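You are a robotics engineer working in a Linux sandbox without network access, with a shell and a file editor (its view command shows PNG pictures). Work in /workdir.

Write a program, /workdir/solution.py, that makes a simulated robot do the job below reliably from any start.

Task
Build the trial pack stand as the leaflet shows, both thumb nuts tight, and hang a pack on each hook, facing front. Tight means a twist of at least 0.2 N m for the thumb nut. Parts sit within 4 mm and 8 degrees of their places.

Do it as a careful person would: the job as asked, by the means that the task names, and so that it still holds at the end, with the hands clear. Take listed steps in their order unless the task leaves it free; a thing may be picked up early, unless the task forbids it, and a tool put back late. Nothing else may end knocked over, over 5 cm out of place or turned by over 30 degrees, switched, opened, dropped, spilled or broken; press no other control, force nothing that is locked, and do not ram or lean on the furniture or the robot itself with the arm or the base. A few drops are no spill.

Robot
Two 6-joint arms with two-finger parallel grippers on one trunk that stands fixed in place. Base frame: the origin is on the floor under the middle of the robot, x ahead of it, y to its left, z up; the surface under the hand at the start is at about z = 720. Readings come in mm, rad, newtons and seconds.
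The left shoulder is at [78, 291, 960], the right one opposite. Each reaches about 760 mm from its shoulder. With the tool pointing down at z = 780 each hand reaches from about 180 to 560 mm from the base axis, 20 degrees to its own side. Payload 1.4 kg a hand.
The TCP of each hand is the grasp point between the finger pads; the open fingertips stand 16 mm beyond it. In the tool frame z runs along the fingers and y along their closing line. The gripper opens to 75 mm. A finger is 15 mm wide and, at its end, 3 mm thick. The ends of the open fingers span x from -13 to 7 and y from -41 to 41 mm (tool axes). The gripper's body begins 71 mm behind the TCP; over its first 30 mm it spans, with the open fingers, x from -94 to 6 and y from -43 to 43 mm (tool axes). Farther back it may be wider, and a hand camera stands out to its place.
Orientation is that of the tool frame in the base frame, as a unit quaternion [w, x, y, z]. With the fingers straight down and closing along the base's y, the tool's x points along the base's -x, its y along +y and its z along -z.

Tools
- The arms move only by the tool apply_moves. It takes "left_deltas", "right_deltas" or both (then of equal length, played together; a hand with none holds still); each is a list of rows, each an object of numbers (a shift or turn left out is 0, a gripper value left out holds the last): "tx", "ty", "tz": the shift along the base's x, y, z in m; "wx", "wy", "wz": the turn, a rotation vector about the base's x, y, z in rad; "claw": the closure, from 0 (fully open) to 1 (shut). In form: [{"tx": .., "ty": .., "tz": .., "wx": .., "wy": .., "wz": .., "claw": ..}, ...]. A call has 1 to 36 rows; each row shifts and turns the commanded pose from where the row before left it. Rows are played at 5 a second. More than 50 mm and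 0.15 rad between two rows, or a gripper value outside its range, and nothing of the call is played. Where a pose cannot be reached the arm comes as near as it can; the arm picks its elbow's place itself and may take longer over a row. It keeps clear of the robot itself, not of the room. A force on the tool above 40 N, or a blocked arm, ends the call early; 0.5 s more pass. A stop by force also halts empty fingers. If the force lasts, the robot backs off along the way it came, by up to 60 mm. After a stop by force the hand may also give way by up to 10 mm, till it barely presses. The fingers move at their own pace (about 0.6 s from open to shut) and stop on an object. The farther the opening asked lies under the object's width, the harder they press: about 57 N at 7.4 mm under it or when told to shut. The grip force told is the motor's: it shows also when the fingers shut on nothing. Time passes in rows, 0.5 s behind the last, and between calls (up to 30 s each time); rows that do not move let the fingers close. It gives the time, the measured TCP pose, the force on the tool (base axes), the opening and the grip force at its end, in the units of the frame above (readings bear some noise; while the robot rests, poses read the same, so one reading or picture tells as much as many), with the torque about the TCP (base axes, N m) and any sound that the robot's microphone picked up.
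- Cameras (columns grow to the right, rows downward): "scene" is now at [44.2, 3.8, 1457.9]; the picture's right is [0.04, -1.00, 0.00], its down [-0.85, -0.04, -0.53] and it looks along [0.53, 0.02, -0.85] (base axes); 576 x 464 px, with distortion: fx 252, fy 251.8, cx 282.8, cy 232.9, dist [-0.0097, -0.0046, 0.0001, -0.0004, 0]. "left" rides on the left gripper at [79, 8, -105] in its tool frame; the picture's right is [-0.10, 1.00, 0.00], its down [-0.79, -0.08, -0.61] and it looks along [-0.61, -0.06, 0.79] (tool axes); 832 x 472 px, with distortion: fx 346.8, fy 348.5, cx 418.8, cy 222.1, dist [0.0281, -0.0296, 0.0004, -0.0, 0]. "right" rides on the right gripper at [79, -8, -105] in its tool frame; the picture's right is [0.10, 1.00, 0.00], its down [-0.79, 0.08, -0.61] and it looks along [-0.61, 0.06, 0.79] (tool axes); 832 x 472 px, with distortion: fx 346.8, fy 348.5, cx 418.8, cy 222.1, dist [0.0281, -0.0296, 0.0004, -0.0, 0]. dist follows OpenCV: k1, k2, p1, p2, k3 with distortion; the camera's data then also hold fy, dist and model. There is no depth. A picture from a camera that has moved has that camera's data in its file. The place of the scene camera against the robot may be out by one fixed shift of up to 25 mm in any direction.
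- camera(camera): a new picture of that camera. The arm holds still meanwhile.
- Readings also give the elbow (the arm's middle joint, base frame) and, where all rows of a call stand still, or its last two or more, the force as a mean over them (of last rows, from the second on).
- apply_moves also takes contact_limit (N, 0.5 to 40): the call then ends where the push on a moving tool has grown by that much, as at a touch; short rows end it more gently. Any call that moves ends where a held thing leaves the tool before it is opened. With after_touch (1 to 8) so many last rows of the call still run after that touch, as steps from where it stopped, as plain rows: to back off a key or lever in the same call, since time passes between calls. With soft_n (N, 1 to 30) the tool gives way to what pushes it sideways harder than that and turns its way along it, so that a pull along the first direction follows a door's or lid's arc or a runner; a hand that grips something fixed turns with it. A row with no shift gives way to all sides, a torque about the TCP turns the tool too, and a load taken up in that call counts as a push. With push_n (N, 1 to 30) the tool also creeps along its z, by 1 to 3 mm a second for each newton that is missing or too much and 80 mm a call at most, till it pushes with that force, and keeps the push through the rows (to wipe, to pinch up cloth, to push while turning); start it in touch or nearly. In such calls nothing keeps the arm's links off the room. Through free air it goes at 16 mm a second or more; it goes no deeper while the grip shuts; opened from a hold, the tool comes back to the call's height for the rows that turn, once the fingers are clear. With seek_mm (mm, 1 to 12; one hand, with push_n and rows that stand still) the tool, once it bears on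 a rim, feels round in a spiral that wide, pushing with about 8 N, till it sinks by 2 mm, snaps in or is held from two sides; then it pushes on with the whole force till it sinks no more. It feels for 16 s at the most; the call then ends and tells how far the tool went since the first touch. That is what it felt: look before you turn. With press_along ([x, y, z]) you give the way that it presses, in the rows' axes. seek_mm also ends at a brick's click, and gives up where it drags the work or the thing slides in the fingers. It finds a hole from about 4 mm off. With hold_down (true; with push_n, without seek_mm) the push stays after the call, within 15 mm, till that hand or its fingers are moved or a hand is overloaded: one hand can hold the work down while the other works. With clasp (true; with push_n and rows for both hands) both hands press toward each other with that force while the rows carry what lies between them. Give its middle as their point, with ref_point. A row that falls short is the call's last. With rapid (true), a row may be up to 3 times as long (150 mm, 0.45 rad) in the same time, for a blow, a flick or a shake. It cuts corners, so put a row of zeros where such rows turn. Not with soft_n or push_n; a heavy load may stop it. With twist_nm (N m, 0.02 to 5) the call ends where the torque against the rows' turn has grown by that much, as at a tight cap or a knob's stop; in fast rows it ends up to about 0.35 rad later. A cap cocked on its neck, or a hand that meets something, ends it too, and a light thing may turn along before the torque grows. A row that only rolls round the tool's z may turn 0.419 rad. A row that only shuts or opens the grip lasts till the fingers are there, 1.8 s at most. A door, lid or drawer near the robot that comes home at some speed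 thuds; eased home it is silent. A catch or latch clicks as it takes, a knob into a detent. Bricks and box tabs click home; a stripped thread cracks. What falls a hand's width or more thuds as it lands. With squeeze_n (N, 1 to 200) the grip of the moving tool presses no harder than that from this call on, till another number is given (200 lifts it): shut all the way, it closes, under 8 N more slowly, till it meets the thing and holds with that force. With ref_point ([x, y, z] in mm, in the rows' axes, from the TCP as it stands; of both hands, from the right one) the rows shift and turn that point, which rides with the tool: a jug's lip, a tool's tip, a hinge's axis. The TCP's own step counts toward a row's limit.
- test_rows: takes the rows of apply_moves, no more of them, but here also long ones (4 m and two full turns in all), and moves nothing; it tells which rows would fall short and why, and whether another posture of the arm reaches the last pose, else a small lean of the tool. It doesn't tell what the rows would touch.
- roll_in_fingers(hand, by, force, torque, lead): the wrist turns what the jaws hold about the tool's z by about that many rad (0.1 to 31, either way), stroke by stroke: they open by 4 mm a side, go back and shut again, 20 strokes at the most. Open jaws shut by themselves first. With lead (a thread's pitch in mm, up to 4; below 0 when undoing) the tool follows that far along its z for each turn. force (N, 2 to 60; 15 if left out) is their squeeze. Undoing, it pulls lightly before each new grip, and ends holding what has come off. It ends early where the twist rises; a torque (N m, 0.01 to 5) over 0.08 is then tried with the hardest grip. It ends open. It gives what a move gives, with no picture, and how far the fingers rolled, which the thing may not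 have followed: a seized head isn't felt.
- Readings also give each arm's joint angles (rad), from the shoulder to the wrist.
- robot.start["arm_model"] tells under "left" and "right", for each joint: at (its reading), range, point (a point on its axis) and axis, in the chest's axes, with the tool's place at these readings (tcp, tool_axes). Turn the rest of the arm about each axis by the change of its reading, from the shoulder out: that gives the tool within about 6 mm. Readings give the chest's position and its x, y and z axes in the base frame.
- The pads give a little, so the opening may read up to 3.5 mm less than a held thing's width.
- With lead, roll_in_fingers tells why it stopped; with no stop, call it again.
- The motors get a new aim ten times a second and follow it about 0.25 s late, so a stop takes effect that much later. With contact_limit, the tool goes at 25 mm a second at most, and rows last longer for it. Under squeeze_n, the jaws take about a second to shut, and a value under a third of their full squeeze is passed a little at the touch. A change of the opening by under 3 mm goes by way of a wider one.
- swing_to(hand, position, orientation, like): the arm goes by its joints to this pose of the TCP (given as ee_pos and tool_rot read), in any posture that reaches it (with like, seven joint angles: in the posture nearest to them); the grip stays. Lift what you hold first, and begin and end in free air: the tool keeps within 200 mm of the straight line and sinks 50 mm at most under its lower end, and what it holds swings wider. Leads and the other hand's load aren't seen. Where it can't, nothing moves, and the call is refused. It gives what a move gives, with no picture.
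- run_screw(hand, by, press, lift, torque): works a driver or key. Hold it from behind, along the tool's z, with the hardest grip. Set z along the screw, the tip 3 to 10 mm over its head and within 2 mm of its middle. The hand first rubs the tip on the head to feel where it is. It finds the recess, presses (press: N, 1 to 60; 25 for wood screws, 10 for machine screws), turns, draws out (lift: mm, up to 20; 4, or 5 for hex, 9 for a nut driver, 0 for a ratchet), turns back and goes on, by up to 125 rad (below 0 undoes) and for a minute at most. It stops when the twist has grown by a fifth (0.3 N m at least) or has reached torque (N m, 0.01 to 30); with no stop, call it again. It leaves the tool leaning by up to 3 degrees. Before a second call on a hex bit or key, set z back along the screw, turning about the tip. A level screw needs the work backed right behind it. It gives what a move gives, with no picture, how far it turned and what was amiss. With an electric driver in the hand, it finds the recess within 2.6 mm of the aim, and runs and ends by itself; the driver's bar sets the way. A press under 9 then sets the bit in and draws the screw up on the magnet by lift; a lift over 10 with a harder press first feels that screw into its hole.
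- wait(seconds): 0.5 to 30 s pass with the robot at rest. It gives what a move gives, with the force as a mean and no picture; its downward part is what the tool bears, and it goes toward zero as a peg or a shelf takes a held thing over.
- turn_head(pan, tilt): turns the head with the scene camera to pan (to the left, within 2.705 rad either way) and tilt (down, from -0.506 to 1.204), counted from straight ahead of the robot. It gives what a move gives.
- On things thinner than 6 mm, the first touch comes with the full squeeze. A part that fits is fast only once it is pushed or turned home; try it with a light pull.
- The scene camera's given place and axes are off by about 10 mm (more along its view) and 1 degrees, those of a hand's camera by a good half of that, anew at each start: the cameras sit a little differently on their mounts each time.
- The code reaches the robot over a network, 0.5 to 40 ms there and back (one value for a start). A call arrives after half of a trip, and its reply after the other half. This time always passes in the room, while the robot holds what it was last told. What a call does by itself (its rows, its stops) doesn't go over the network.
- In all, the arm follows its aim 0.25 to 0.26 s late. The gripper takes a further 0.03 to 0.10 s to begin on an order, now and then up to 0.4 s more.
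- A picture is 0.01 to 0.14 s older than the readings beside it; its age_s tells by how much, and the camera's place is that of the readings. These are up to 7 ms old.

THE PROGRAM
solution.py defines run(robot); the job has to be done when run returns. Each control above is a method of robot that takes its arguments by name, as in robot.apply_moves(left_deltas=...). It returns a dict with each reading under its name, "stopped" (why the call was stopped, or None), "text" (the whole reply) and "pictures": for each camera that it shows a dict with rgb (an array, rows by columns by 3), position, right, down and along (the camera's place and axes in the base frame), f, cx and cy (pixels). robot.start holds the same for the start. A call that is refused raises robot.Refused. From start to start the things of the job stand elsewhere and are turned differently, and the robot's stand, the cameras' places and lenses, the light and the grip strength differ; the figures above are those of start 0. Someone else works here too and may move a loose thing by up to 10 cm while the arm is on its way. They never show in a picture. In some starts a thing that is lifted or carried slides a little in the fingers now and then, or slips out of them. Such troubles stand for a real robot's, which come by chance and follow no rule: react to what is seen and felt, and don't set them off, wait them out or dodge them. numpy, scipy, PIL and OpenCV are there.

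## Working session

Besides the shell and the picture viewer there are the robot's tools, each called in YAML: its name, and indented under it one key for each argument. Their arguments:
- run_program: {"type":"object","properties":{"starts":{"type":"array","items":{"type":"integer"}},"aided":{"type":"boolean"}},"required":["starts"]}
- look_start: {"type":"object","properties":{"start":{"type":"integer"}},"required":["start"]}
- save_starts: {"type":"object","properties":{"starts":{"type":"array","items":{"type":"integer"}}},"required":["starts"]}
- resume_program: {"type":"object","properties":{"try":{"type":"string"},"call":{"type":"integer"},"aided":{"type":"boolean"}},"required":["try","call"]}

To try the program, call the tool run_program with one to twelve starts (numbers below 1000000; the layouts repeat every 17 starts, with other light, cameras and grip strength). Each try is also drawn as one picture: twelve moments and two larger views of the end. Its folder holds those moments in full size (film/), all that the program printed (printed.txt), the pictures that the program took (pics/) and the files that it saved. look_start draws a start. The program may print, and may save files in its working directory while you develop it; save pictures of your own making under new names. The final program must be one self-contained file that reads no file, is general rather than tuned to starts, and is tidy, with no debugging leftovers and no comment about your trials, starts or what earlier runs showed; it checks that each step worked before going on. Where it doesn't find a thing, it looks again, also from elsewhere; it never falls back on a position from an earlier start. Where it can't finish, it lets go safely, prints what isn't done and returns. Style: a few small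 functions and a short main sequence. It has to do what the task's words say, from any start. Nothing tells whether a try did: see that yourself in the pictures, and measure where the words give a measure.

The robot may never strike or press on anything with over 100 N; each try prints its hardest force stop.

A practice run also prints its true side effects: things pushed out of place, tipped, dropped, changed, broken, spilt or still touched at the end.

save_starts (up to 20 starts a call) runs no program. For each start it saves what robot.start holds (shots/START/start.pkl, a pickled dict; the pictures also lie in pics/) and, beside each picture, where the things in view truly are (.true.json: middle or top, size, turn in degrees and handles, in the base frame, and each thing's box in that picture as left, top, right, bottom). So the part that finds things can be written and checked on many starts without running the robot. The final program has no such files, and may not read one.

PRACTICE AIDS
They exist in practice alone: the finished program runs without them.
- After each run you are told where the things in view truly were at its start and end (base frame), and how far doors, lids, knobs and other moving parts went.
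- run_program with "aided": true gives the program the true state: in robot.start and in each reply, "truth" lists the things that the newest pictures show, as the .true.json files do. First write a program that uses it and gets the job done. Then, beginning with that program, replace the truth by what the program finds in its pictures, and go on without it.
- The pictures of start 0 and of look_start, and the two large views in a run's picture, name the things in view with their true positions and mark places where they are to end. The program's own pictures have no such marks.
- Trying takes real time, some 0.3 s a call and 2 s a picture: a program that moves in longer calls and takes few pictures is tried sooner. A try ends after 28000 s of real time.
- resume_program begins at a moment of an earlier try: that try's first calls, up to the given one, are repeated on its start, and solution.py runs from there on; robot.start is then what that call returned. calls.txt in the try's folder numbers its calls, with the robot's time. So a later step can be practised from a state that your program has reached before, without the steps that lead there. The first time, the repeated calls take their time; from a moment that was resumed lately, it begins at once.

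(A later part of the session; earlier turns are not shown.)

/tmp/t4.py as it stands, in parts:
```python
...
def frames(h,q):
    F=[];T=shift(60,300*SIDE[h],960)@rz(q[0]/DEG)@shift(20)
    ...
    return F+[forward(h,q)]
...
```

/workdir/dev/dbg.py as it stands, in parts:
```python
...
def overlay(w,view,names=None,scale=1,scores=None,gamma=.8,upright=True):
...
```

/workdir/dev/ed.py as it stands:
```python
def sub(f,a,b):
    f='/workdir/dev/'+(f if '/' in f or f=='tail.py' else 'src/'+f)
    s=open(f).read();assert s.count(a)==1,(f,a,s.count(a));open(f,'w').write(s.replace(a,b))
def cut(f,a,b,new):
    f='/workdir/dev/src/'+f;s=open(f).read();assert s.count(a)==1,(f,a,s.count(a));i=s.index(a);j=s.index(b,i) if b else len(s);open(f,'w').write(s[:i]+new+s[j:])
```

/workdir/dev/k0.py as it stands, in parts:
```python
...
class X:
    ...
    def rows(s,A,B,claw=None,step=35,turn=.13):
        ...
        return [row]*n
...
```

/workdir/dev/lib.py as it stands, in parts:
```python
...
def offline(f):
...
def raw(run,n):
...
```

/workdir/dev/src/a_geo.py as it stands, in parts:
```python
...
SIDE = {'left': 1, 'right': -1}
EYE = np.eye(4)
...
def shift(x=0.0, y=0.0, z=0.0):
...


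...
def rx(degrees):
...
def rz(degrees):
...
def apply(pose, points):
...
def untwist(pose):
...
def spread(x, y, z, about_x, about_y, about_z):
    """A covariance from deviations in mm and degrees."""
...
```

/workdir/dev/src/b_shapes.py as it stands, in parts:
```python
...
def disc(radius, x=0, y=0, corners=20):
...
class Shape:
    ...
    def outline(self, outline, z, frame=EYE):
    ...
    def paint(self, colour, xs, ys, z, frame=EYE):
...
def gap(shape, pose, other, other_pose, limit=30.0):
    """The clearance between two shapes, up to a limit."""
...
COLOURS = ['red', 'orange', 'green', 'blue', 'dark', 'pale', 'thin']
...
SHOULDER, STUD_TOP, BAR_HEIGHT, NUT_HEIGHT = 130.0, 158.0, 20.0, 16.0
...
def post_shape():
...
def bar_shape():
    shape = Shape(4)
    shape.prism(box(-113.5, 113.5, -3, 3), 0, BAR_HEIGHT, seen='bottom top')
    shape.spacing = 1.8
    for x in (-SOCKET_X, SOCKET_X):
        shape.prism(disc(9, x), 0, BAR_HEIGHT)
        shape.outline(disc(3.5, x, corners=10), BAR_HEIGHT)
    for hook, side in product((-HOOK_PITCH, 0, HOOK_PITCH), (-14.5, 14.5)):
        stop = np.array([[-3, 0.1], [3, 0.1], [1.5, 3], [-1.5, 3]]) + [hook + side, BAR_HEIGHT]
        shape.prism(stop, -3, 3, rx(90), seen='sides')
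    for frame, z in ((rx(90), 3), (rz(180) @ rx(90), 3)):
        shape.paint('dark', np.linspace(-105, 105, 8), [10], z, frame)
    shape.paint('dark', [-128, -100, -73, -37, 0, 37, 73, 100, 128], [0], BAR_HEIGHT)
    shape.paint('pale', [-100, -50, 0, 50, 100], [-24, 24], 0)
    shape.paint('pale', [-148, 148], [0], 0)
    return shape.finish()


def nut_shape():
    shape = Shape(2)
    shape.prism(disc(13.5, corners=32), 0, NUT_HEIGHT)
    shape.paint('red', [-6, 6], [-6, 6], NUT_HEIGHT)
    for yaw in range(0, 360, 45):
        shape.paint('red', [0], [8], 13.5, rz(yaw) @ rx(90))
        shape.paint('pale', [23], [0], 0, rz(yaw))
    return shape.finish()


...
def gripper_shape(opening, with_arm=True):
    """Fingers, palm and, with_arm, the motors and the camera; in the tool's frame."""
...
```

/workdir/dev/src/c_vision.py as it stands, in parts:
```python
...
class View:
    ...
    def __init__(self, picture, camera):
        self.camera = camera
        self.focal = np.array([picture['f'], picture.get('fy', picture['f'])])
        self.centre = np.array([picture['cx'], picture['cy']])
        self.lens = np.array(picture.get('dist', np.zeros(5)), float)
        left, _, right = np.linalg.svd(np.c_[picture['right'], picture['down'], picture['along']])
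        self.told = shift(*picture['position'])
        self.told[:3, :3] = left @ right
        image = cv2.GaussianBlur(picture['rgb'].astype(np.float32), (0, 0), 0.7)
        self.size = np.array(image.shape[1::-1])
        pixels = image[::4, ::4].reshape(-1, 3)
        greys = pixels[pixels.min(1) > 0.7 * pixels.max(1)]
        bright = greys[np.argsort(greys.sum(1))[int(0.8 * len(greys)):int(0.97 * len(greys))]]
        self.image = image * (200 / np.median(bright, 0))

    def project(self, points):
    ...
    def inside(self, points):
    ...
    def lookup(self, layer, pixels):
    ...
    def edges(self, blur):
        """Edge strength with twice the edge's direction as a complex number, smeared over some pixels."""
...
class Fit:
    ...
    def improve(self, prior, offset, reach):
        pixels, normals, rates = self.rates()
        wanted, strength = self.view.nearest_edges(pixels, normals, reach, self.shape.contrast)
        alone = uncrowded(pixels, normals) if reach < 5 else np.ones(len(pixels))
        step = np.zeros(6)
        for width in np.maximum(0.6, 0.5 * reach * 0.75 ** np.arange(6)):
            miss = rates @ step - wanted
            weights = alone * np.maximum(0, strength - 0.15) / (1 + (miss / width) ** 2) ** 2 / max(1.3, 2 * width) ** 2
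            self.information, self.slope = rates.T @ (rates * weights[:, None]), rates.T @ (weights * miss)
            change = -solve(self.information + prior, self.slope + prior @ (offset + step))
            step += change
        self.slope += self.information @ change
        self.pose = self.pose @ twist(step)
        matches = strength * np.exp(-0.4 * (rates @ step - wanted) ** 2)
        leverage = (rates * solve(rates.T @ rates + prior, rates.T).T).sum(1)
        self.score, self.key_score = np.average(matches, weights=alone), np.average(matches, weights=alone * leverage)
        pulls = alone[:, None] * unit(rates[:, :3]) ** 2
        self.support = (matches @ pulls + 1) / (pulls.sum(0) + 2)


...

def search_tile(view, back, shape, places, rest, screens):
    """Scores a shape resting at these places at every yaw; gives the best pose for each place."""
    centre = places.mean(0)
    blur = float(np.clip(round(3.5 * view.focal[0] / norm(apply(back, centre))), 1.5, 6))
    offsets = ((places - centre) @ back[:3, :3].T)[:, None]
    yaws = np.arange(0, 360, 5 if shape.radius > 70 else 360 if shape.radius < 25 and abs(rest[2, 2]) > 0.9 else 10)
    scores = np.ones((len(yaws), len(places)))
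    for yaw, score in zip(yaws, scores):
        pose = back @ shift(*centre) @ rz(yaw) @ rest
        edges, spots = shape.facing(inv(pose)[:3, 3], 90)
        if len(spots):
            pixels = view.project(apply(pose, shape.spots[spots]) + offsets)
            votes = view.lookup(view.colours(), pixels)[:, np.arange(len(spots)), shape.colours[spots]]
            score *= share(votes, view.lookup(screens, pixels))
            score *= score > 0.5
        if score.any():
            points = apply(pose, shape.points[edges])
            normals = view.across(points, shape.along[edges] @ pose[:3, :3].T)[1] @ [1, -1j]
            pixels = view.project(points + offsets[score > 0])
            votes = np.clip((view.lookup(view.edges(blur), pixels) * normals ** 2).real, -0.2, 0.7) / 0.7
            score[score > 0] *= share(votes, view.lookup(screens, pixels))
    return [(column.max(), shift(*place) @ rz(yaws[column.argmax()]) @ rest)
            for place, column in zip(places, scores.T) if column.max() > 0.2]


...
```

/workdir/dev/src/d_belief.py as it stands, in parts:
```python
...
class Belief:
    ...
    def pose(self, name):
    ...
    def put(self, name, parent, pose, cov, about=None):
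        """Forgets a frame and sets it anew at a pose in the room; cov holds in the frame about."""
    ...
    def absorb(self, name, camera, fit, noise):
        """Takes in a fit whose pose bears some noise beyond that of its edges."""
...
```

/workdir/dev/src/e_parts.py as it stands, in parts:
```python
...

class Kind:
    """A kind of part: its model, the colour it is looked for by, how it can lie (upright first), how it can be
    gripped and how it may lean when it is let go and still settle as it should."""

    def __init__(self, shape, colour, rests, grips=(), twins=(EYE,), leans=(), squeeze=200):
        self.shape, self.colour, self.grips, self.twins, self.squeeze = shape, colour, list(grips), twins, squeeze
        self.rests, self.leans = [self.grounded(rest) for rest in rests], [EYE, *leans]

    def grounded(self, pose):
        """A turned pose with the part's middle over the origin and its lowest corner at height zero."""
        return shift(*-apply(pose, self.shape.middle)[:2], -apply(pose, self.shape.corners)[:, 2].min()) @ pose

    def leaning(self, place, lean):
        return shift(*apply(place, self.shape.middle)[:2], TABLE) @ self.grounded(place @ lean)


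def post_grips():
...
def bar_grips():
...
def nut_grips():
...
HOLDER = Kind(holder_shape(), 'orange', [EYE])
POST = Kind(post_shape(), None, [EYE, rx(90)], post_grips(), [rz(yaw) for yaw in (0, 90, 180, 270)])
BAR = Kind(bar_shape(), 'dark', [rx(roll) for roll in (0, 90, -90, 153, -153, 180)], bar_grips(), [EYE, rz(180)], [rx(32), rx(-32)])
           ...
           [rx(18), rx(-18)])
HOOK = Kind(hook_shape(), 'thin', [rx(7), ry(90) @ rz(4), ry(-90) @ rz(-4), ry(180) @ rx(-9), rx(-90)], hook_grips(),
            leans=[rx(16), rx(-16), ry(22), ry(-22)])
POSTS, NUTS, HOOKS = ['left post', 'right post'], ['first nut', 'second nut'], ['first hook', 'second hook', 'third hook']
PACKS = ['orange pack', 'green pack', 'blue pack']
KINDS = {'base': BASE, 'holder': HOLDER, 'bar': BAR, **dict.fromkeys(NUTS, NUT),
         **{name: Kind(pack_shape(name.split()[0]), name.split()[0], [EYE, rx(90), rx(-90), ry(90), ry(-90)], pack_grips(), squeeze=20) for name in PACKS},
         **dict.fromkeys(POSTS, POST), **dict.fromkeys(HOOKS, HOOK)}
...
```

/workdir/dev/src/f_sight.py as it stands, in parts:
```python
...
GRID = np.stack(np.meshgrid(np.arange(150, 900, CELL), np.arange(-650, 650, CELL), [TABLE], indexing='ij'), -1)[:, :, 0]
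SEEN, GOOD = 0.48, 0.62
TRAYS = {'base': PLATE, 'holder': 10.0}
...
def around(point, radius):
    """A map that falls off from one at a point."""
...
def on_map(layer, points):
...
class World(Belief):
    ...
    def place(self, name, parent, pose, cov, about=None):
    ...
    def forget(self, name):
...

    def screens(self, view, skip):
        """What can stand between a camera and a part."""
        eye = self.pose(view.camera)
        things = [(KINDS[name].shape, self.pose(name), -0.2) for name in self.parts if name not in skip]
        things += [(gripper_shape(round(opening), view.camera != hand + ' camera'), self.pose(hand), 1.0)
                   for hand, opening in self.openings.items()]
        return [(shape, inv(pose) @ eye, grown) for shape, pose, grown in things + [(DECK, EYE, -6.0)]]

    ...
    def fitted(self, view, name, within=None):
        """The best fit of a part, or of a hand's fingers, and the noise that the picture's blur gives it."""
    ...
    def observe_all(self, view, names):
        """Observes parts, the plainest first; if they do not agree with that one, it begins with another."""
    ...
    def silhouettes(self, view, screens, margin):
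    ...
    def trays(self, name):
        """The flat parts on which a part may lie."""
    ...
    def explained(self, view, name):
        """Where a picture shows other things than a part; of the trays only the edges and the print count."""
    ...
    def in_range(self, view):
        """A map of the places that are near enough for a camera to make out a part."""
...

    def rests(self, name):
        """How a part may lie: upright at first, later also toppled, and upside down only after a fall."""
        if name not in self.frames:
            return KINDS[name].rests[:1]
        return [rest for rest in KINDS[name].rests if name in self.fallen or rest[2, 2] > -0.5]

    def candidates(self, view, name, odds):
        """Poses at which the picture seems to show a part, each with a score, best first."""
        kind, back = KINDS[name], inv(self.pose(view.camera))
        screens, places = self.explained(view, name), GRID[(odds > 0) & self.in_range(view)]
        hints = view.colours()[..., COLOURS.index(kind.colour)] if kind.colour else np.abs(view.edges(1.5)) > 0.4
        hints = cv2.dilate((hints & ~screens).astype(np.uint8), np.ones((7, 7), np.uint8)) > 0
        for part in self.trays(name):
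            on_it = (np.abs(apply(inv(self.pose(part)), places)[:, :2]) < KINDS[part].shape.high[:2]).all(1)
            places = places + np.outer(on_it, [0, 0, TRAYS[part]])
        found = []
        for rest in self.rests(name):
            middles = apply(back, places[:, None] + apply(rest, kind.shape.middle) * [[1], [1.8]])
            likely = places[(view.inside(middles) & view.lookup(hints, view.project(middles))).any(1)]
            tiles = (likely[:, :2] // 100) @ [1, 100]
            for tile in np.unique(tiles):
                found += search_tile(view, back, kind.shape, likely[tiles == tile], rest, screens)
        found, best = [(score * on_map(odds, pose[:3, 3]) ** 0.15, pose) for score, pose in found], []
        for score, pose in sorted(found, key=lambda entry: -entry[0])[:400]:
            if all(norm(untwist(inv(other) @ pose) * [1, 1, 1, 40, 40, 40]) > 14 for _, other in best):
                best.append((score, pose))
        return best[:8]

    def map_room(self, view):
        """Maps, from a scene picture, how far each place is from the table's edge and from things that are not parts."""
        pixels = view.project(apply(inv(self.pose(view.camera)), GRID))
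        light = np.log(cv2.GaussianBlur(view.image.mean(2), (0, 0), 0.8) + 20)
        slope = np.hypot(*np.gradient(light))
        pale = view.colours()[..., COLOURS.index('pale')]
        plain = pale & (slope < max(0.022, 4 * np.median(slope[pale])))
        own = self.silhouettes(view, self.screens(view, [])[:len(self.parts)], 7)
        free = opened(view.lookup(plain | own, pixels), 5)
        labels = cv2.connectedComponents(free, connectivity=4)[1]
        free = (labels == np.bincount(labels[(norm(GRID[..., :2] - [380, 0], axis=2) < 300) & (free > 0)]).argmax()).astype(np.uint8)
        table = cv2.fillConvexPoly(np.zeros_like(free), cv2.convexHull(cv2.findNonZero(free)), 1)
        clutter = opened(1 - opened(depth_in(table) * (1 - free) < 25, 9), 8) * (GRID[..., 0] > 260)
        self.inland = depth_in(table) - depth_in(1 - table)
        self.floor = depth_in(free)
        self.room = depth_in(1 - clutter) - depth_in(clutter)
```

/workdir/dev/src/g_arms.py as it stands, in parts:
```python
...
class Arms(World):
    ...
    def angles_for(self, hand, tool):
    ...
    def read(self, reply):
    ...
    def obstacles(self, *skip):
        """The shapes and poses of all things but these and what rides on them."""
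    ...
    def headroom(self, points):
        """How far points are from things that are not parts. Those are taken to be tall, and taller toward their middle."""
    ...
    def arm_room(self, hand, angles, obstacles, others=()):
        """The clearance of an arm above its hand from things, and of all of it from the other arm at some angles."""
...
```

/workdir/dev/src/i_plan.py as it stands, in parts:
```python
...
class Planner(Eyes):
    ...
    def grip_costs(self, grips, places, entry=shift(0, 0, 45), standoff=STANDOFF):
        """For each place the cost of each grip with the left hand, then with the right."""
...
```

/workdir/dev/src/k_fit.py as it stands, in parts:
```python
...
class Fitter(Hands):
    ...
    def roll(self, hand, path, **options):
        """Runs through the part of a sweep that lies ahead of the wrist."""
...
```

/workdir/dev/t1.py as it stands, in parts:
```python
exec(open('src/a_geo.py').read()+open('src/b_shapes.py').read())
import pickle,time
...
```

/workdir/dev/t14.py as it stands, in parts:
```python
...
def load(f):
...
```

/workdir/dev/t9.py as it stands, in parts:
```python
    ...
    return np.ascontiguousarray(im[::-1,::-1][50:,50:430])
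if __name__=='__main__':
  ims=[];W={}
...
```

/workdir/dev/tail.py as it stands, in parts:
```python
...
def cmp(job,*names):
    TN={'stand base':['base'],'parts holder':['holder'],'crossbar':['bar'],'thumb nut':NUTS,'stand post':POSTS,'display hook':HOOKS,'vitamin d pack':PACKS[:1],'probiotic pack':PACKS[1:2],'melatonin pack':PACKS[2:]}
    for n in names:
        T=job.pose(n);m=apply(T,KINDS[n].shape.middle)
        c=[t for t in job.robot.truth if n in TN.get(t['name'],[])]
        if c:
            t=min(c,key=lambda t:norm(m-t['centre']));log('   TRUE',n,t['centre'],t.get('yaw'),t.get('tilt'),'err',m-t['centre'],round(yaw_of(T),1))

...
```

View /tmp/a.png

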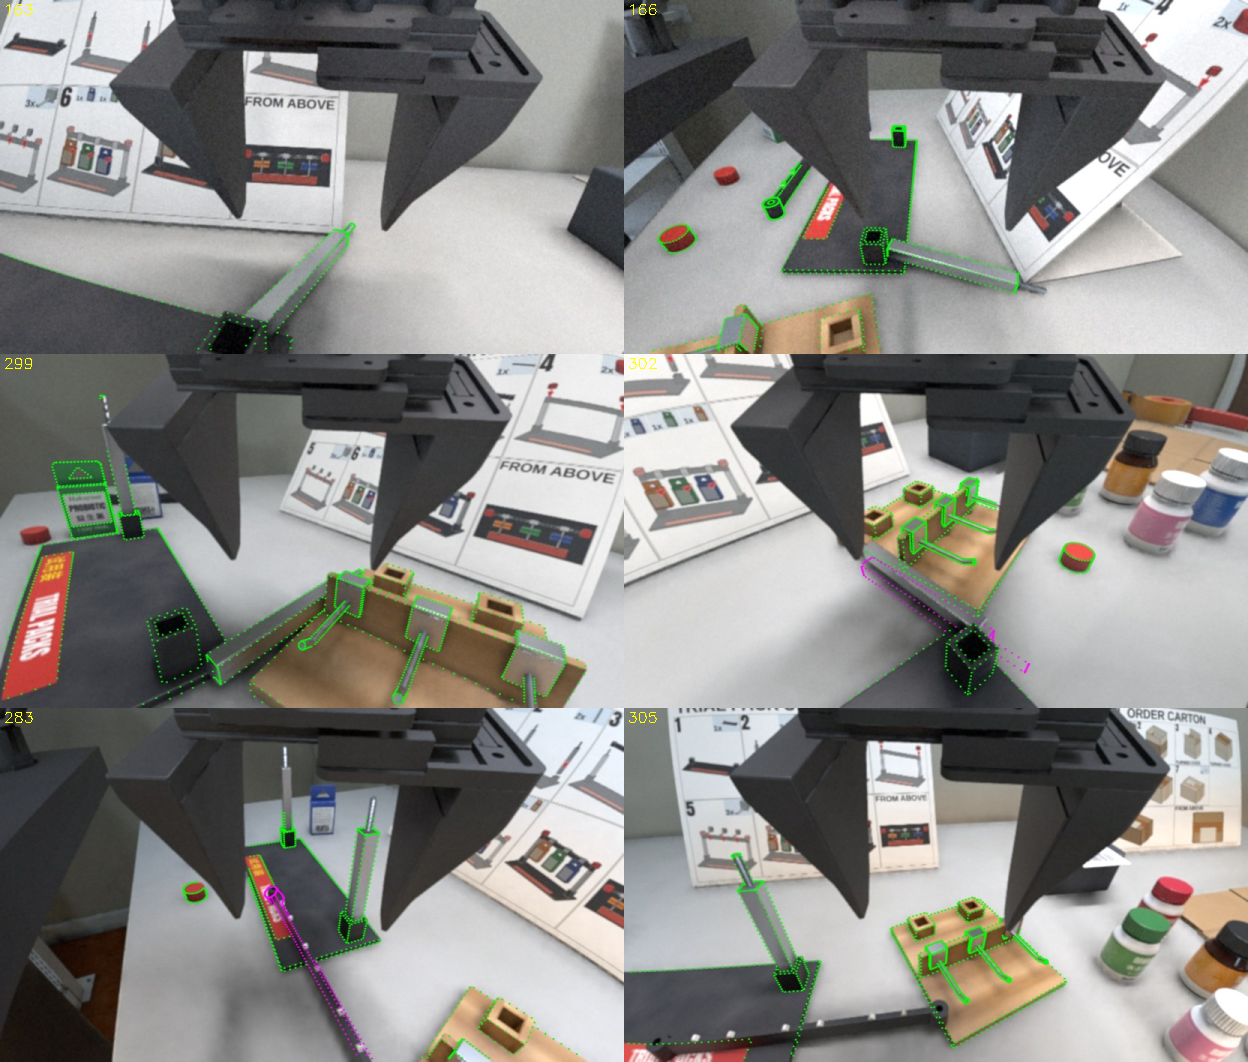

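```bash
cd /workdir/dev; python3 - <<'E'
from lib import *
ims=[]
for run,n,pt in (('051_start50',685,None),('051_start42',1142,None),('051_start50',703,(402,-112,735)),('051_start50',720,(402,-112,735)),('051_start50',731,(402,-112,735)),('051_start42',1171,(443,121,736))):
    j=raw(run,n);v=j.view
    if pt is None: pt=[j.pose(k)[:3,3] for k in NUTS if j.frames[k].parent in SIDE][0]
    p=apply(inv(j.pose(v.camera)),pt);c=v.project(p);h=int(45*v.focal[0]/norm(p))+5
    im=cv2.getRectSubPix(v.image.clip(0,255).astype(np.uint8),(2*h,2*h),tuple(map(float,c)));ims.append(cv2.resize(im,(260,260),interpolation=cv2.INTER_CUBIC))
cv2.imwrite('/tmp/a.png',np.hstack(ims)[...,::-1])
E
```

```text
(no output)
```

View /tmp/a.png

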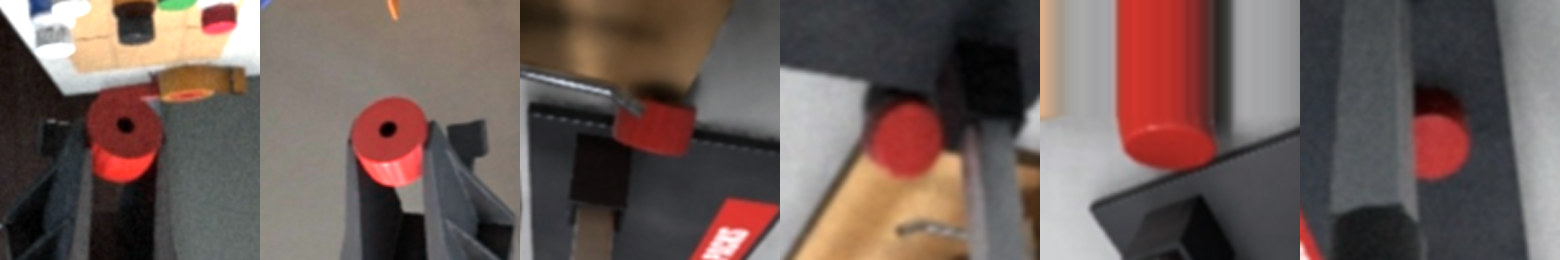

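```bash
cd /workdir/dev; for s in 35 36 37 42; do grep -B1 -A1 'no way' ../runs/051_start$s/log.txt | grep checkpoint | head -1; done; cat > /tmp/w1.py <<'E'
import sys;sys.path.insert(0,'/workdir/dev')
from lib import *
np.set_printoptions(precision=1,suppress=True)
import re
for s,name in ((35,'left post'),(36,'right post'),(37,'bar'),(42,'first nut')):
    log=open(f'/workdir/runs/051_start{s}/log.txt').read();n=int(re.search(r'no way to take the '+name+r'.*\n==== checkpoint setback call (\d+)',log).group(1))
    j=offline(f'/workdir/runs/051_start{s}/ck_{n:04d}.pkl');P=j.pose(name);K=KINDS[name]
    print(s,n,name,apply(P,K.shape.middle),P[:3,2],P[:3,0]);obs=j.obstacles(name,*SIDE);names=[p for p in j.parts if p!=name]+['deck']
    costs=j.grip_costs(K.grips,P[None])[0];rows=[]
    for c,(hand,g) in zip(costs,product(SIDE,K.grips)):
        if c<np.inf:
            b=gripper_shape(round(g.opening));worst=(99,'')
            for back in (0,20,40,65):
                tool=P@g.pose@shift(0,0,-back)
                worst=min(worst,(j.headroom(apply(tool,b.dots)).min(),'clutter'),(j.arm_room(hand,j.angles_for(hand,tool),obs)-5,'arm'),(gap(b,tool,K.shape,P),'self'),*[(gap(b,tool,o,w),nm) for (o,w),nm in zip(obs,names)])
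            rows.append((round(worst[0],1),worst[1],hand,g.pitch,g.width,round(c,1),apply(P,g.pose[:3,3])))
    rows.sort(key=lambda r:-r[0]);print(len(rows),'reachable')
    for r in rows[:6]: print('  ',*r)
E
python3 /tmp/w1.py
```

```text
==== checkpoint setback call 166
==== checkpoint setback call 322
==== checkpoint setback call 423
==== checkpoint setback call 131
35 166 left post [478.3 -97.6 730.6] [-0.9  0.4  0. ] [-0.4 -0.9 -0. ]
13 reachable
   -0.2 base left -70 14 3.7 [446.4 -82.7 745.2]
   -0.2 base right -70 14 1.8 [446.4 -82.7 745.2]
   -1.5 base left -50 14 1.7 [446.7 -82.8 741.9]
   -1.5 base right -50 14 1.6 [446.7 -82.8 741.9]
   -2.1 base left -60 14 2.3 [448.4 -83.6 743.2]
   -2.1 base left -40 14 1.5 [445.2 -82.  740.4]
36 322 right post [ 493.7 -112.9  730. ] [-1.  -0.1  0. ] [ 0.1 -1.  -0. ]
10 reachable
   -0.9 holder right -90 14 2.9 [ 463.2 -116.4  744.8]
   -1.4 holder right -70 14 1.7 [ 458.4 -116.9  744. ]
   -3.8 holder right -70 14 1.9 [ 498.2 -112.4  743. ]
   -4.4 holder left -50 14 2.9 [ 458.8 -116.9  740.8]
   -4.4 holder right -50 14 1.7 [ 458.8 -116.9  740.8]
   -4.9 holder left -60 14 7.4 [ 460.7 -116.7  742.1]
37 423 bar [ 290.1 -230.3  729. ] [ 1.  -0.1 -0. ] [-0.1 -1.   0. ]
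16 reachable
   4.5 self left 20 20 4.0 [ 293.4 -188.7  742.1]
   4.5 self right 0 20 2.5 [ 292.9 -193.4  743. ]
   4.5 self right 0 20 1.8 [ 284.4 -266.9  743. ]
   4.5 self right 0 20 1.7 [ 292.9 -193.4  743. ]
   4.5 self right 20 20 1.8 [ 292.3 -198.2  742.1]
   4.5 self right 0 20 1.7 [ 284.4 -266.9  743. ]
42 1171 first nut [441.7 119.4 735.6] [-0.  0. -1.] [ 1.  0. -0.]
33 reachable
   -1.2 bar left -180 27 2.3 [441.7 119.3 747.6]
   -1.2 bar left 180 27 2.3 [441.7 119.3 747.6]
   -1.8 bar left -180 27 4.0 [441.7 119.3 747.6]
   -1.8 bar left 180 27 4.0 [441.7 119.3 747.6]
   -1.9 bar right -145 27 2.9 [442.  112.5 745.4]
   -2.6 bar left -180 27 2.5 [441.7 119.3 747.6]
```

```bash
cd /workdir/dev; cp -r src bak/src_051; python3 - <<'E'
from ed import sub,cut
# vision: keep matches
sub('c_vision.py',"""        self.camera = camera
        self.focal""","""        self.camera, self.hands = camera, None
        self.focal""")
sub('c_vision.py',"""        matches = strength * np.exp(-0.4 * (rates @ step - wanted) ** 2)
""","""        matches = strength * np.exp(-0.4 * (rates @ step - wanted) ** 2)
        self.pixels, self.matches, self.weights = pixels, matches, alone
""")
sub('c_vision.py',"def search_tile(view, back, shape, places, rest, screens):","def search_tile(view, back, shape, places, rest, screens, colours):")
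sub('c_vision.py',"votes = view.lookup(view.colours(), pixels)[:, np.arange(len(spots)), shape.colours[spots]]\n            score *=","votes = view.lookup(colours, pixels)[:, np.arange(len(spots)), shape.colours[spots]]\n            score *=")
# shapes
sub('b_shapes.py',"""        shape.outline(disc(3.5, x, corners=10), BAR_HEIGHT)
""","""        shape.outline(disc(3.5, x, corners=10), BAR_HEIGHT)
        shape.outline(disc(3.5, x, corners=10), 0, rx(180))
""")
sub('b_shapes.py',"""    shape.paint('red', [-6, 6], [-6, 6], NUT_HEIGHT)
""","""    shape.outline(disc(3.2, corners=14), 0, rx(180))
    shape.paint('red', [-6, 6], [-6, 6], NUT_HEIGHT)
    shape.paint('red', [-6, 6], [-6, 6], 0, rx(180))
""")
# kinds
cut('e_parts.py',"class Kind:","    def grounded",'''class Kind:
    """A kind of part: its model, the colour it is looked for by, how it can lie (upright first) and be gripped.
    twins: turns that leave it the same. leans: how it may lean when let go and still settle as it should.
    wedged: how it can stick in a gap. height: that of a body which looks much the same upside down."""

    def __init__(self, shape, colour, rests, grips=(), twins=(EYE,), leans=(), wedged=(), height=None, squeeze=200):
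        self.shape, self.colour, self.grips, self.twins, self.squeeze = shape, colour, list(grips), twins, squeeze
        self.rests, self.wedged = ([self.grounded(pose) for pose in poses] for poses in (rests, wedged))
        self.leans, self.flips = [EYE, *leans], [EYE, shift(0, 0, height) @ rx(180)] if height else [EYE]

''')
cut('e_parts.py',"POST = Kind(","HOOK = Kind(",'''POST = Kind(post_shape(), None, [EYE, rx(90)], post_grips(), [rz(yaw) for yaw in (0, 90, 180, 270)],
            wedged=[rx(77)], height=SHOULDER)
BAR = Kind(bar_shape(), 'dark', [rx(roll) for roll in (0, 90, -90, 153, -153, 180)], bar_grips(), [EYE, rz(180)],
           leans=[rx(32), rx(-32)], height=BAR_HEIGHT)
NUT = Kind(nut_shape(), 'red', [EYE, rx(90), rx(180)], nut_grips(), [rz(yaw) for yaw in range(0, 360, 15)],
           leans=[rx(18), rx(-18)], wedged=[rx(30), rx(60)], height=NUT_HEIGHT)
''')
# sight
sub('f_sight.py',"""        things += [(gripper_shape(round(opening), view.camera != hand + ' camera'), self.pose(hand), 1.0)
                   for hand, opening in self.openings.items()]
        return""","""        things += view.hands or self.hands_in(view)
        return""")
sub('f_sight.py',"""    def screens(self, view, skip):
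""","""    def hands_in(self, view):
        return [(gripper_shape(round(opening), view.camera != hand + ' camera'), self.pose(hand), 1.0)
                for hand, opening in self.openings.items()]

    def keep(self, view, label):
        \"\"\"Notes where the camera and the hands were for a picture, so that it can be used after they have moved.\"\"\"
        self.put(label, None, self.pose(view.camera), spread(0.8, 0.8, 0.8, 0.25, 0.25, 0.25))
        view.hands, view.camera = self.hands_in(view), label
        return view

    def screens(self, view, skip):
""")
cut('f_sight.py',"    def rests(self, name):","    def map_room(",'''    def rests(self, name):
        """How a part may lie: upright at first, later also toppled; upside down or wedged only after a fall."""
        kind = KINDS[name]
        if name not in self.frames:
            return kind.rests[:1]
        return kind.rests + kind.wedged if name in self.fallen else [rest for rest in kind.rests if rest[2, 2] > -0.5]

    def candidates(self, view, name, odds):
        """Poses at which the picture seems to show a part, each with a score, best first."""
        kind, back, colours = KINDS[name], inv(self.pose(view.camera)), view.colours().copy()
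        screens, places = self.explained(view, name), GRID[(odds > 0) & self.in_range(view)]
        hints = colours[..., COLOURS.index(kind.colour)] if kind.colour else np.abs(view.edges(1.5)) > 0.4
        hints = cv2.dilate((hints & ~screens).astype(np.uint8), np.ones((7, 7), np.uint8)) > 0
        for part in self.trays(name):
            tray = KINDS[part].shape
            on_it = (np.abs(apply(inv(self.pose(part)), places)[:, :2]) < tray.high[:2]).all(1)
            places = places + np.outer(on_it, [0, 0, TRAYS[part]])
            if name in self.fallen:
                colours[..., COLOURS.index('pale')] |= self.silhouettes(view, [(tray, inv(back @ self.pose(part)), 0)], 4)
        found = []
        for rest in self.rests(name):
            middles = apply(back, places[:, None] + apply(rest, kind.shape.middle) * [[1], [1.8]])
            likely = places[(view.inside(middles) & view.lookup(hints, view.project(middles))).any(1)]
            tiles = (likely[:, :2] // 100) @ [1, 100]
            for tile in np.unique(tiles):
                found += search_tile(view, back, kind.shape, likely[tiles == tile], rest, screens, colours)
        found, best = [(score * on_map(odds, pose[:3, 3]) ** 0.15, pose) for score, pose in found], []
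        for score, pose in sorted(found, key=lambda entry: -entry[0])[:400]:
            if all(norm(untwist(inv(other) @ pose) * [1, 1, 1, 40, 40, 40]) > 14 for _, other in best):
                best.append((score, pose))
        return best[:8]

    def weigh(self, name, pose, views, masks):
        """Fits a part to several pictures, beginning at a pose. Gives, for each picture, by how many its edge points
        are found rather than missing, as a share of all. Where a mask shows other things, none counts as found."""
        shape, fallen = KINDS[name].shape, name in self.fallen
        tilt = min(12, 2 + 300 / shape.radius) if fallen else 0.3
        self.place(name, 'table', pose, spread(5, 5, 4 if fallen else 0.5, tilt, tilt, 6), shift(*apply(pose, shape.middle)))
        for view in views:
            fit, noise = self.fitted(view, name)
            if fit and fit.score > 0.3:
                self.absorb(name, view.camera, fit, noise)
        support = np.zeros(len(views))
        for index, (view, mask) in enumerate(zip(views, masks)):
            fit = self.fitted(view, name, spread(0.3, 0.3, 0.3, 0.2, 0.2, 0.2))[0]
            if fit and fit.score:
                votes = np.where(view.lookup(mask, fit.pixels), np.minimum(0, fit.matches - 0.35), fit.matches - 0.35)
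                support[index] = votes @ fit.weights / len(shape.points)
        return support

    def resolve(self, name, views, odds):
        """Takes a part to lie as several pictures together bear out best. Tells whether they do."""
        self.forget(name)
        masks, before, trials = [self.explained(view, name) for view in views], (self.frames, self.cov), []
        flips = KINDS[name].flips if name in self.fallen else [EYE]
        guesses = [(view, pose) for view in views for _, pose in self.candidates(view, name, odds)[:5]]

        def try_out(first, pose):
            self.frames, self.cov = deepcopy(before)
            order = np.roll(np.arange(len(views)), -views.index(first))
            support = self.weigh(name, pose, [views[index] for index in order], [masks[index] for index in order])
            trials.append((support.sum() - support.max() / 2, first, self.pose(name), self.frames, self.cov))
        for guess in guesses:
            try_out(*guess)
        for (_, first, pose, *_), flip in product(sorted(trials, key=lambda trial: -trial[0])[:3], flips):
            try_out(first, pose @ flip)
        support, _, _, frames, cov = max(trials, key=lambda trial: trial[0], default=(0, None, None, *before))
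        self.frames, self.cov = (frames, cov) if support > BORNE_OUT else before
        self.last_trials = trials
        return support > BORNE_OUT

''')
sub('f_sight.py',"SEEN, GOOD = 0.48, 0.62","SEEN, GOOD, BORNE_OUT = 0.48, 0.62, 0.06")
E
cat > /tmp/r1.py <<'E'
import sys;sys.path.insert(0,'/workdir/dev')
from lib import *
import time
np.set_printoptions(precision=2,suppress=True,linewidth=200)
TN={'bar':'crossbar','post':'stand post','nut':'thumb nut','hook':'display hook'}
def case(run,name,ns,pt=None):
    js=[raw(run,n) for n in ns]
    pt=pt or apply(js[0].pose(name),KINDS[name].shape.middle)
    for j in js: j.forget(name);j.observe_all(j.view,[k for k in j.names if k!=name])
    J=js[-1];views=[]
    for i,j in enumerate(js):
        v=j.view;v.hands=j.hands_in(v);P=J.pose('base')@inv(j.pose('base'))
        v.hands=[(s,P@p,g) for s,p,g in v.hands];J.put(f'view {i}',None,P@j.pose(v.camera),spread(.8,.8,.8,.25,.25,.25));views.append(v)
    for i,v in enumerate(views): v.camera=f'view {i}'
    J.fallen={name};t0=time.time()
    ok=J.resolve(name,views,1.0*(around(np.array(pt,float),25+KINDS[name].shape.radius/2)>0.1))
    T=sorted(J.last_trials,key=lambda t:-t[0]);tr=[t for j in js for t in j.truth if t['name']==TN[name.split()[-1]]]
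    print(run,name,ns,ok,'%.0fs'%(time.time()-t0),len(T))
    seen=[]
    for t in T:
        m=apply(t[2],KINDS[name].shape.middle)
        if any(norm(m-a)<4 and b@t[2][:3,2]>.9 for a,b in seen): continue
        seen.append((m,t[2][:3,2]));e=min((m-x['centre'] for x in tr),key=norm) if tr else None
        print('    %.3f'%t[0],m.round(),t[2][:3,2],'err',e)
        if len(seen)>2: break
    if T:
        J.frames,J.cov=T[0][3:];J.parts=[p for p in KINDS if p in J.parts or p==name]
        return np.hstack([cv2.resize(overlay(J,v,[name]),(520,295)) for v in views[:3]])
C=[('051_start35','left post',[163,166,171]),('051_start36','right post',[299,302,308]),('051_start37','bar',[283,286,291]),('051_start46','left post',[259,262,265]),
('051_start46','left post',[289,292,295]),('051_start50','second nut',[703,720,725],(402,-112,735)),('051_start42','first nut',[1168,1171,1174]),
('051_start46','left post',[310,316,322]),('051_start46','left post',[329,332,337]),('051_start46','left post',[391,394,397])]
if __name__=='__main__':
    ims=[case(*C[int(i)]) for i in sys.argv[2:]]
    cv2.imwrite(sys.argv[1],np.vstack([i for i in ims if i is not None])[...,::-1])
E
(python3 /tmp/r1.py /tmp/a.png 0 1 2 3 4 > /tmp/o1 2>&1 & python3 /tmp/r1.py /tmp/b.png 5 6 7 8 9 > /tmp/o2 2>&1; wait); cat /tmp/o1 /tmp/o2
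```

```text
051_start35 left post [163, 166, 171] True 20s 21
    0.247 [ 504. -110.  730.] [ 0.91 -0.41 -0.07] err [-1.84 -0.72 -1.14]
    0.213 [478. -98. 732.] [-0.91  0.41  0.07] err [-27.53  10.52   0.69]
    0.086 [559. -59. 722.] [ 0.06  1.   -0.05] err [53.18 50.2  -8.7 ]
051_start36 right post [299, 302, 308] True 22s 21
    0.262 [ 520. -103.  734.] [0.99 0.14 0.  ] err [-1.42 -1.33 -1.95]
    0.226 [ 491. -107.  735.] [-0.99 -0.14 -0.  ] err [-29.65  -4.56  -1.16]
    0.119 [ 512. -104.  734.] [0.99 0.14 0.  ] err [-8.61 -2.09 -2.01]
051_start37 bar [283, 286, 291] True 29s 21
    0.071 [ 372. -135.  739.] [-0.01  0.01  1.  ] err [ 0.36  1.92 -1.77]
    0.064 [ 372. -135.  737.] [ 0.01 -0.01 -1.  ] err [ 0.29  2.08 -4.44]
    0.051 [ 373. -135.  732.] [ 0.01  0.03 -1.  ] err [ 1.46  2.31 -8.7 ]
051_start46 left post [259, 262, 265] True 17s 21
    0.339 [426. 107. 735.] [-0.41 -0.91  0.  ] err [-2.45  0.47 -0.22]
    0.279 [437. 133. 734.] [0.41 0.91 0.  ] err [ 9.07 25.76 -0.57]
    0.173 [448. 157. 733.] [0.4  0.91 0.01] err [20.43 49.94 -1.88]
051_start46 left post [289, 292, 295] True 17s 21
    0.231 [355. 316. 726.] [ 0.19 -0.98 -0.  ] err [-2.74  2.87 -0.97]
    0.153 [349. 343. 727.] [-0.2   0.98  0.  ] err [-8.71 30.14 -0.48]
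    0.046 [358. 299. 726.] [ 0.18 -0.98  0.  ] err [  0.34 -13.76  -0.79]
051_start50 second nut [703, 720, 725] True 10s 21
    0.066 [ 401. -116.  736.] [0.17 0.69 0.71] err [-1.2  -3.77  0.9 ]
    0.060 [ 401. -114.  736.] [-0.16 -0.65 -0.74] err [-1.3  -2.    0.73]
    0.032 [ 400. -117.  732.] [-0.02 -0.44  0.9 ] err [-1.95 -4.88 -3.39]
051_start42 first nut [1168, 1171, 1174] True 10s 21
    0.179 [442. 119. 735.] [ 0. -0.  1.] err [-1.32 -1.71 -0.69]
    0.153 [442. 119. 735.] [-0.  0. -1.] err [-1.31 -1.72 -0.69]
    0.038 [442. 118. 737.] [0.11 0.48 0.87] err [-0.96 -2.91  0.82]
051_start46 left post [310, 316, 322] False 23s 21
    -0.031 [388. 141. 722.] [ 0.25  0.97 -0.  ] err [  29.77 -171.98   -4.92]
    -0.038 [371. 128. 724.] [ 0.25  0.97 -0.  ] err [  13.23 -185.32   -3.23]
    -0.042 [368. 115. 723.] [-0.25 -0.97 -0.  ] err [   9.83 -197.92   -3.58]
051_start46 left post [329, 332, 337] False 17s 21
    -0.053 [359. 279. 730.] [-0.13  0.99 -0.06] err [  1.3  -34.23   2.77]
    -0.070 [363. 251. 731.] [ 0.13 -0.99  0.04] err [  4.85 -62.02   3.77]
    -0.093 [362. 217. 738.] [ 0.36 -0.9  -0.24] err [  4.46 -96.12  11.33]
051_start46 left post [391, 394, 397] False 19s 21
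    -0.044 [ 465. -294.  729.] [-1.   -0.01 -0.  ] err [-57.92 -63.24 -80.15]
    -0.061 [ 535. -202.  734.] [0.23 0.97 0.01] err [ 12.46  29.47 -75.02]
    -0.065 [ 529. -226.  735.] [-0.24 -0.97  0.01] err [  5.88   4.94 -74.45]
```

View /tmp/b.png

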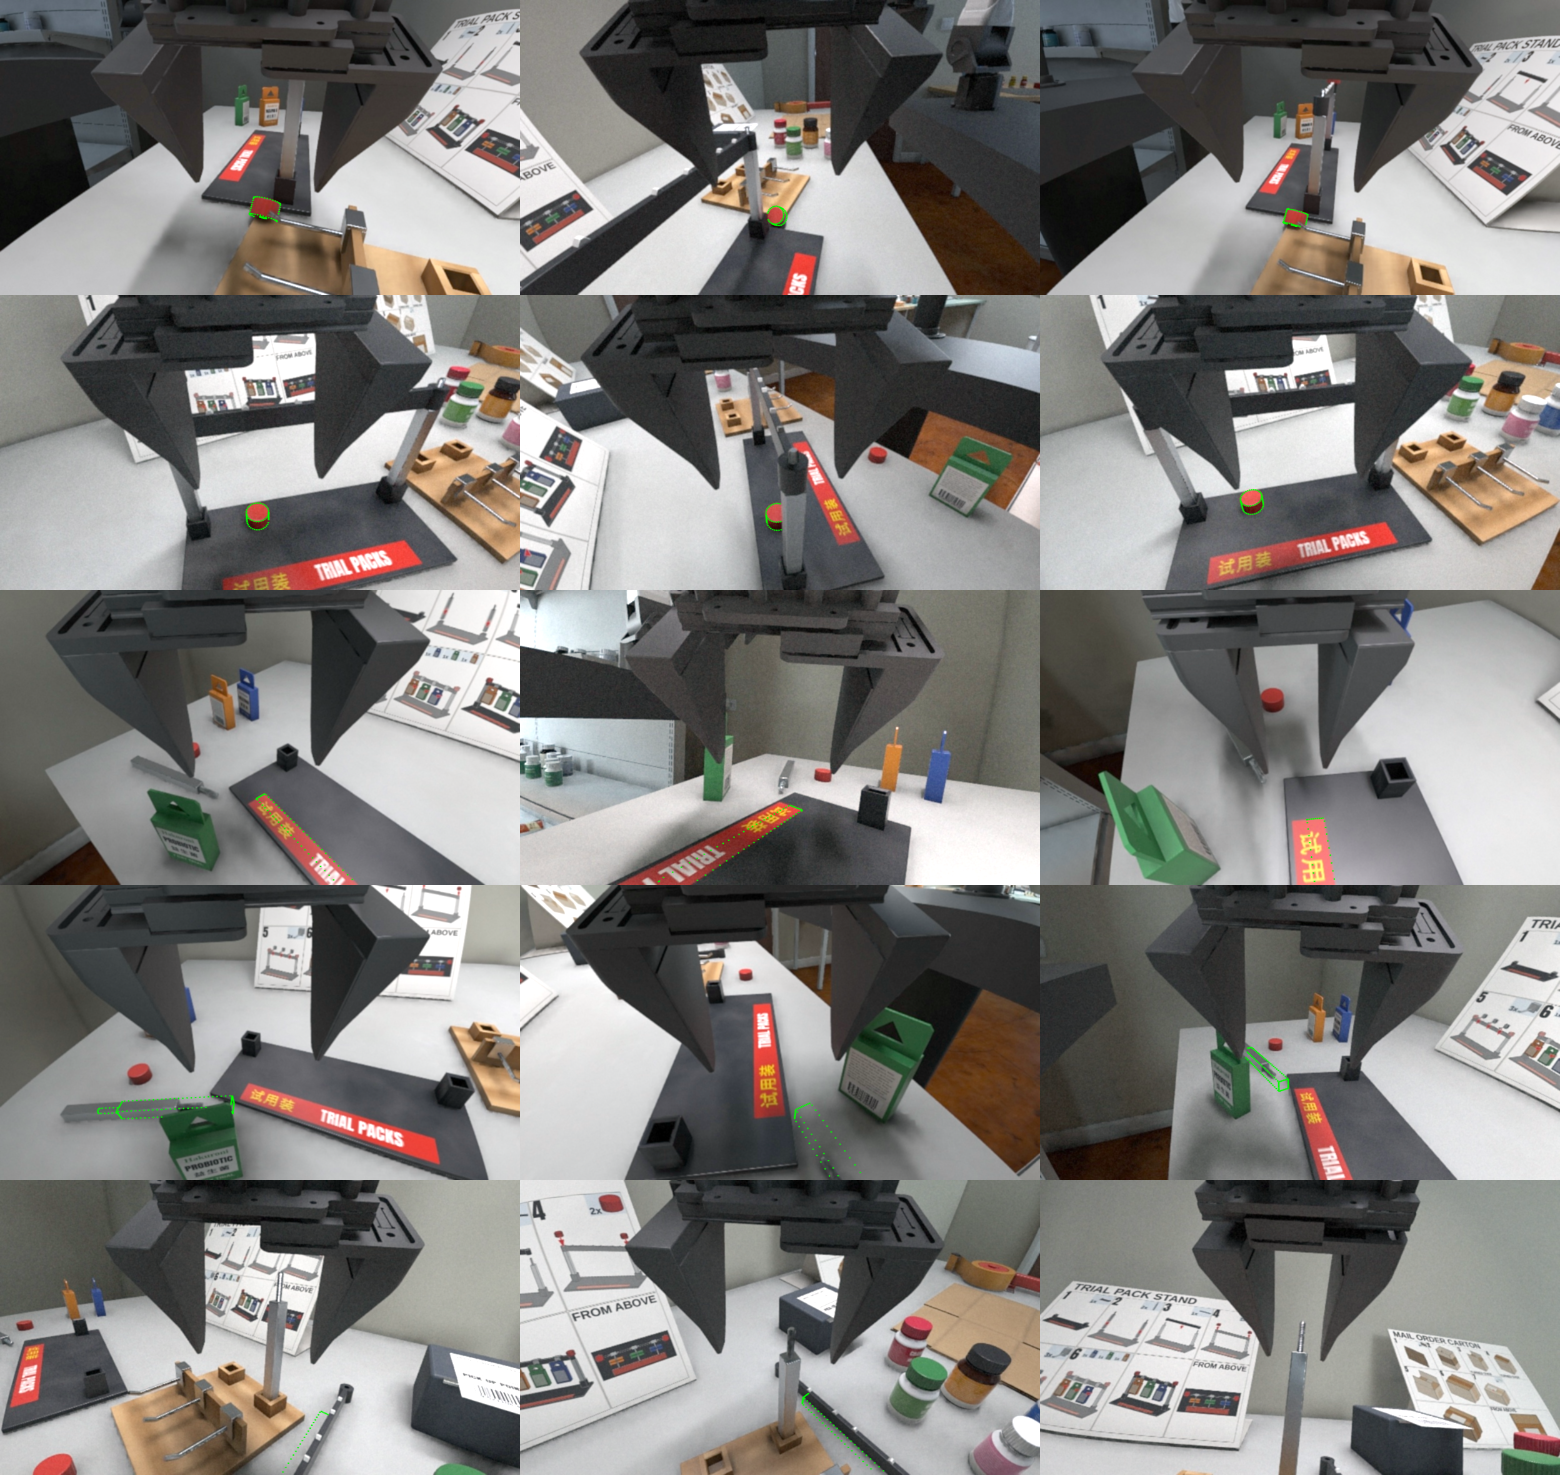

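```bash
cd /workdir/dev; ./lg 051_start37 '#342 spot' 110 | grep -v 'step\|GLANCE\|sink\|ray az\|WATCH\|checkpoint\|recover\|examine base\|spot\|->' | sed -n '1,200p' | grep 'barb\|!!\|grasp\|plan' | head -24; python3 - <<'E'
import pickle,glob
last=None
for f in sorted(glob.glob('/workdir/runs/051_start37/raw_0[2-4]*.pkl')):
    d=pickle.load(open(f,'rb'));t=[(x['centre'],x.get('yaw'),x.get('tilt')) for x in d['truth'] if x['name']=='crossbar']
    if t and t!=last: print(f[-8:-4],t);last=t
E
```

```text
 #345 left basb:82 barb:55 lefp:66 rigp:65 blup:71 secn:88 sup70
 !! locate the bar cannot be found
 #361 right basb:89 barb:46 rigp:73 lefp:80 sup88
 #364 right holh:77 basb:83 barb:59 firh:72 sech:74 rigp:80 sup77
#364 plan bar [ 0.4 0. 42. ] 
#364 grasp bar left grip(p20 w6 b9)
 #370 left holh:74 barb:64 basb:70 rigp:71 firh:75 sup70
 #374 left holh:71 barb:65 basb:63 rigp:62 firh:73 sup60
 #384 left holh:71 basb:66 rigp:61 barb:72 firh:71 sech:69 thih:78 sup71
#384 plan bar [ 0.4 0. 42. ] 
 #387 left holh:70 basb:54 firh:79 thih:72 sech:77 barb:77 sup55
 #394 left holh:80 barb:87 firh:79 sech:70 thih:78 basb:77 sup78
#394 plan bar [ 0.4 0. 42. ] 
#394 grasp bar right grip(p0 w20 b14)
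 #399 right basb:86 holh:83 barb:70 thih:85 sech:81 firh:75 lefp:73 secn:87 sup82
 #403 right basb:73 holh:80 barb:71 sech:82 thih:87 firh:79 lefp:69 secn:- sup70
 #414 right basb:79 holh:83 sech:83 thih:88 firh:77 barb:86 lefp:72 secn:84 sup81
#414 plan bar [ 0.4 0. 42. ] 
 #417 right holh:84 firh:76 barb:85 basb:87 sech:74 sup80
 #423 right holh:83 barb:76 firh:79 sech:80 basb:84 sup79
#423 plan bar [ 0.4 0. 42. ] 
 !! plan there is no way to take the bar to its place
#423 plan first hook [0. 0. 0.] 
#423 grasp first hook right grip(p0 w12.6 b11)
0207 [([310.0, -194.0, 731.0], -90.0, 0)]
0259 [([308.0, -195.0, 776.0], -91.0, 0)]
0266 [([372.0, -137.0, 741.0], -91.0, 0)]
0384 [([370.0, -136.0, 783.0], -92.0, 1)]
0387 [([349.0, -192.0, 777.0], 11.0, 56)]
0394 [([341.0, -183.0, 729.0], 11.0, 90)]
0414 [([341.0, -183.0, 773.0], 11.0, 90)]
0417 [([284.0, -236.0, 772.0], 83.0, 90)]
0423 [([286.0, -237.0, 729.0], 84.0, 90)]
0470 [([285.0, -236.0, 774.0], 84.0, 90)]
0472 [([285.0, -235.0, 774.0], 84.0, 90)]
0475 [([456.0, -178.0, 770.0], 5.0, 89)]
0482 [([454.0, -178.0, 729.0], 5.0, 90)]
0497 [([456.0, -177.0, 773.0], 5.0, 90)]
```

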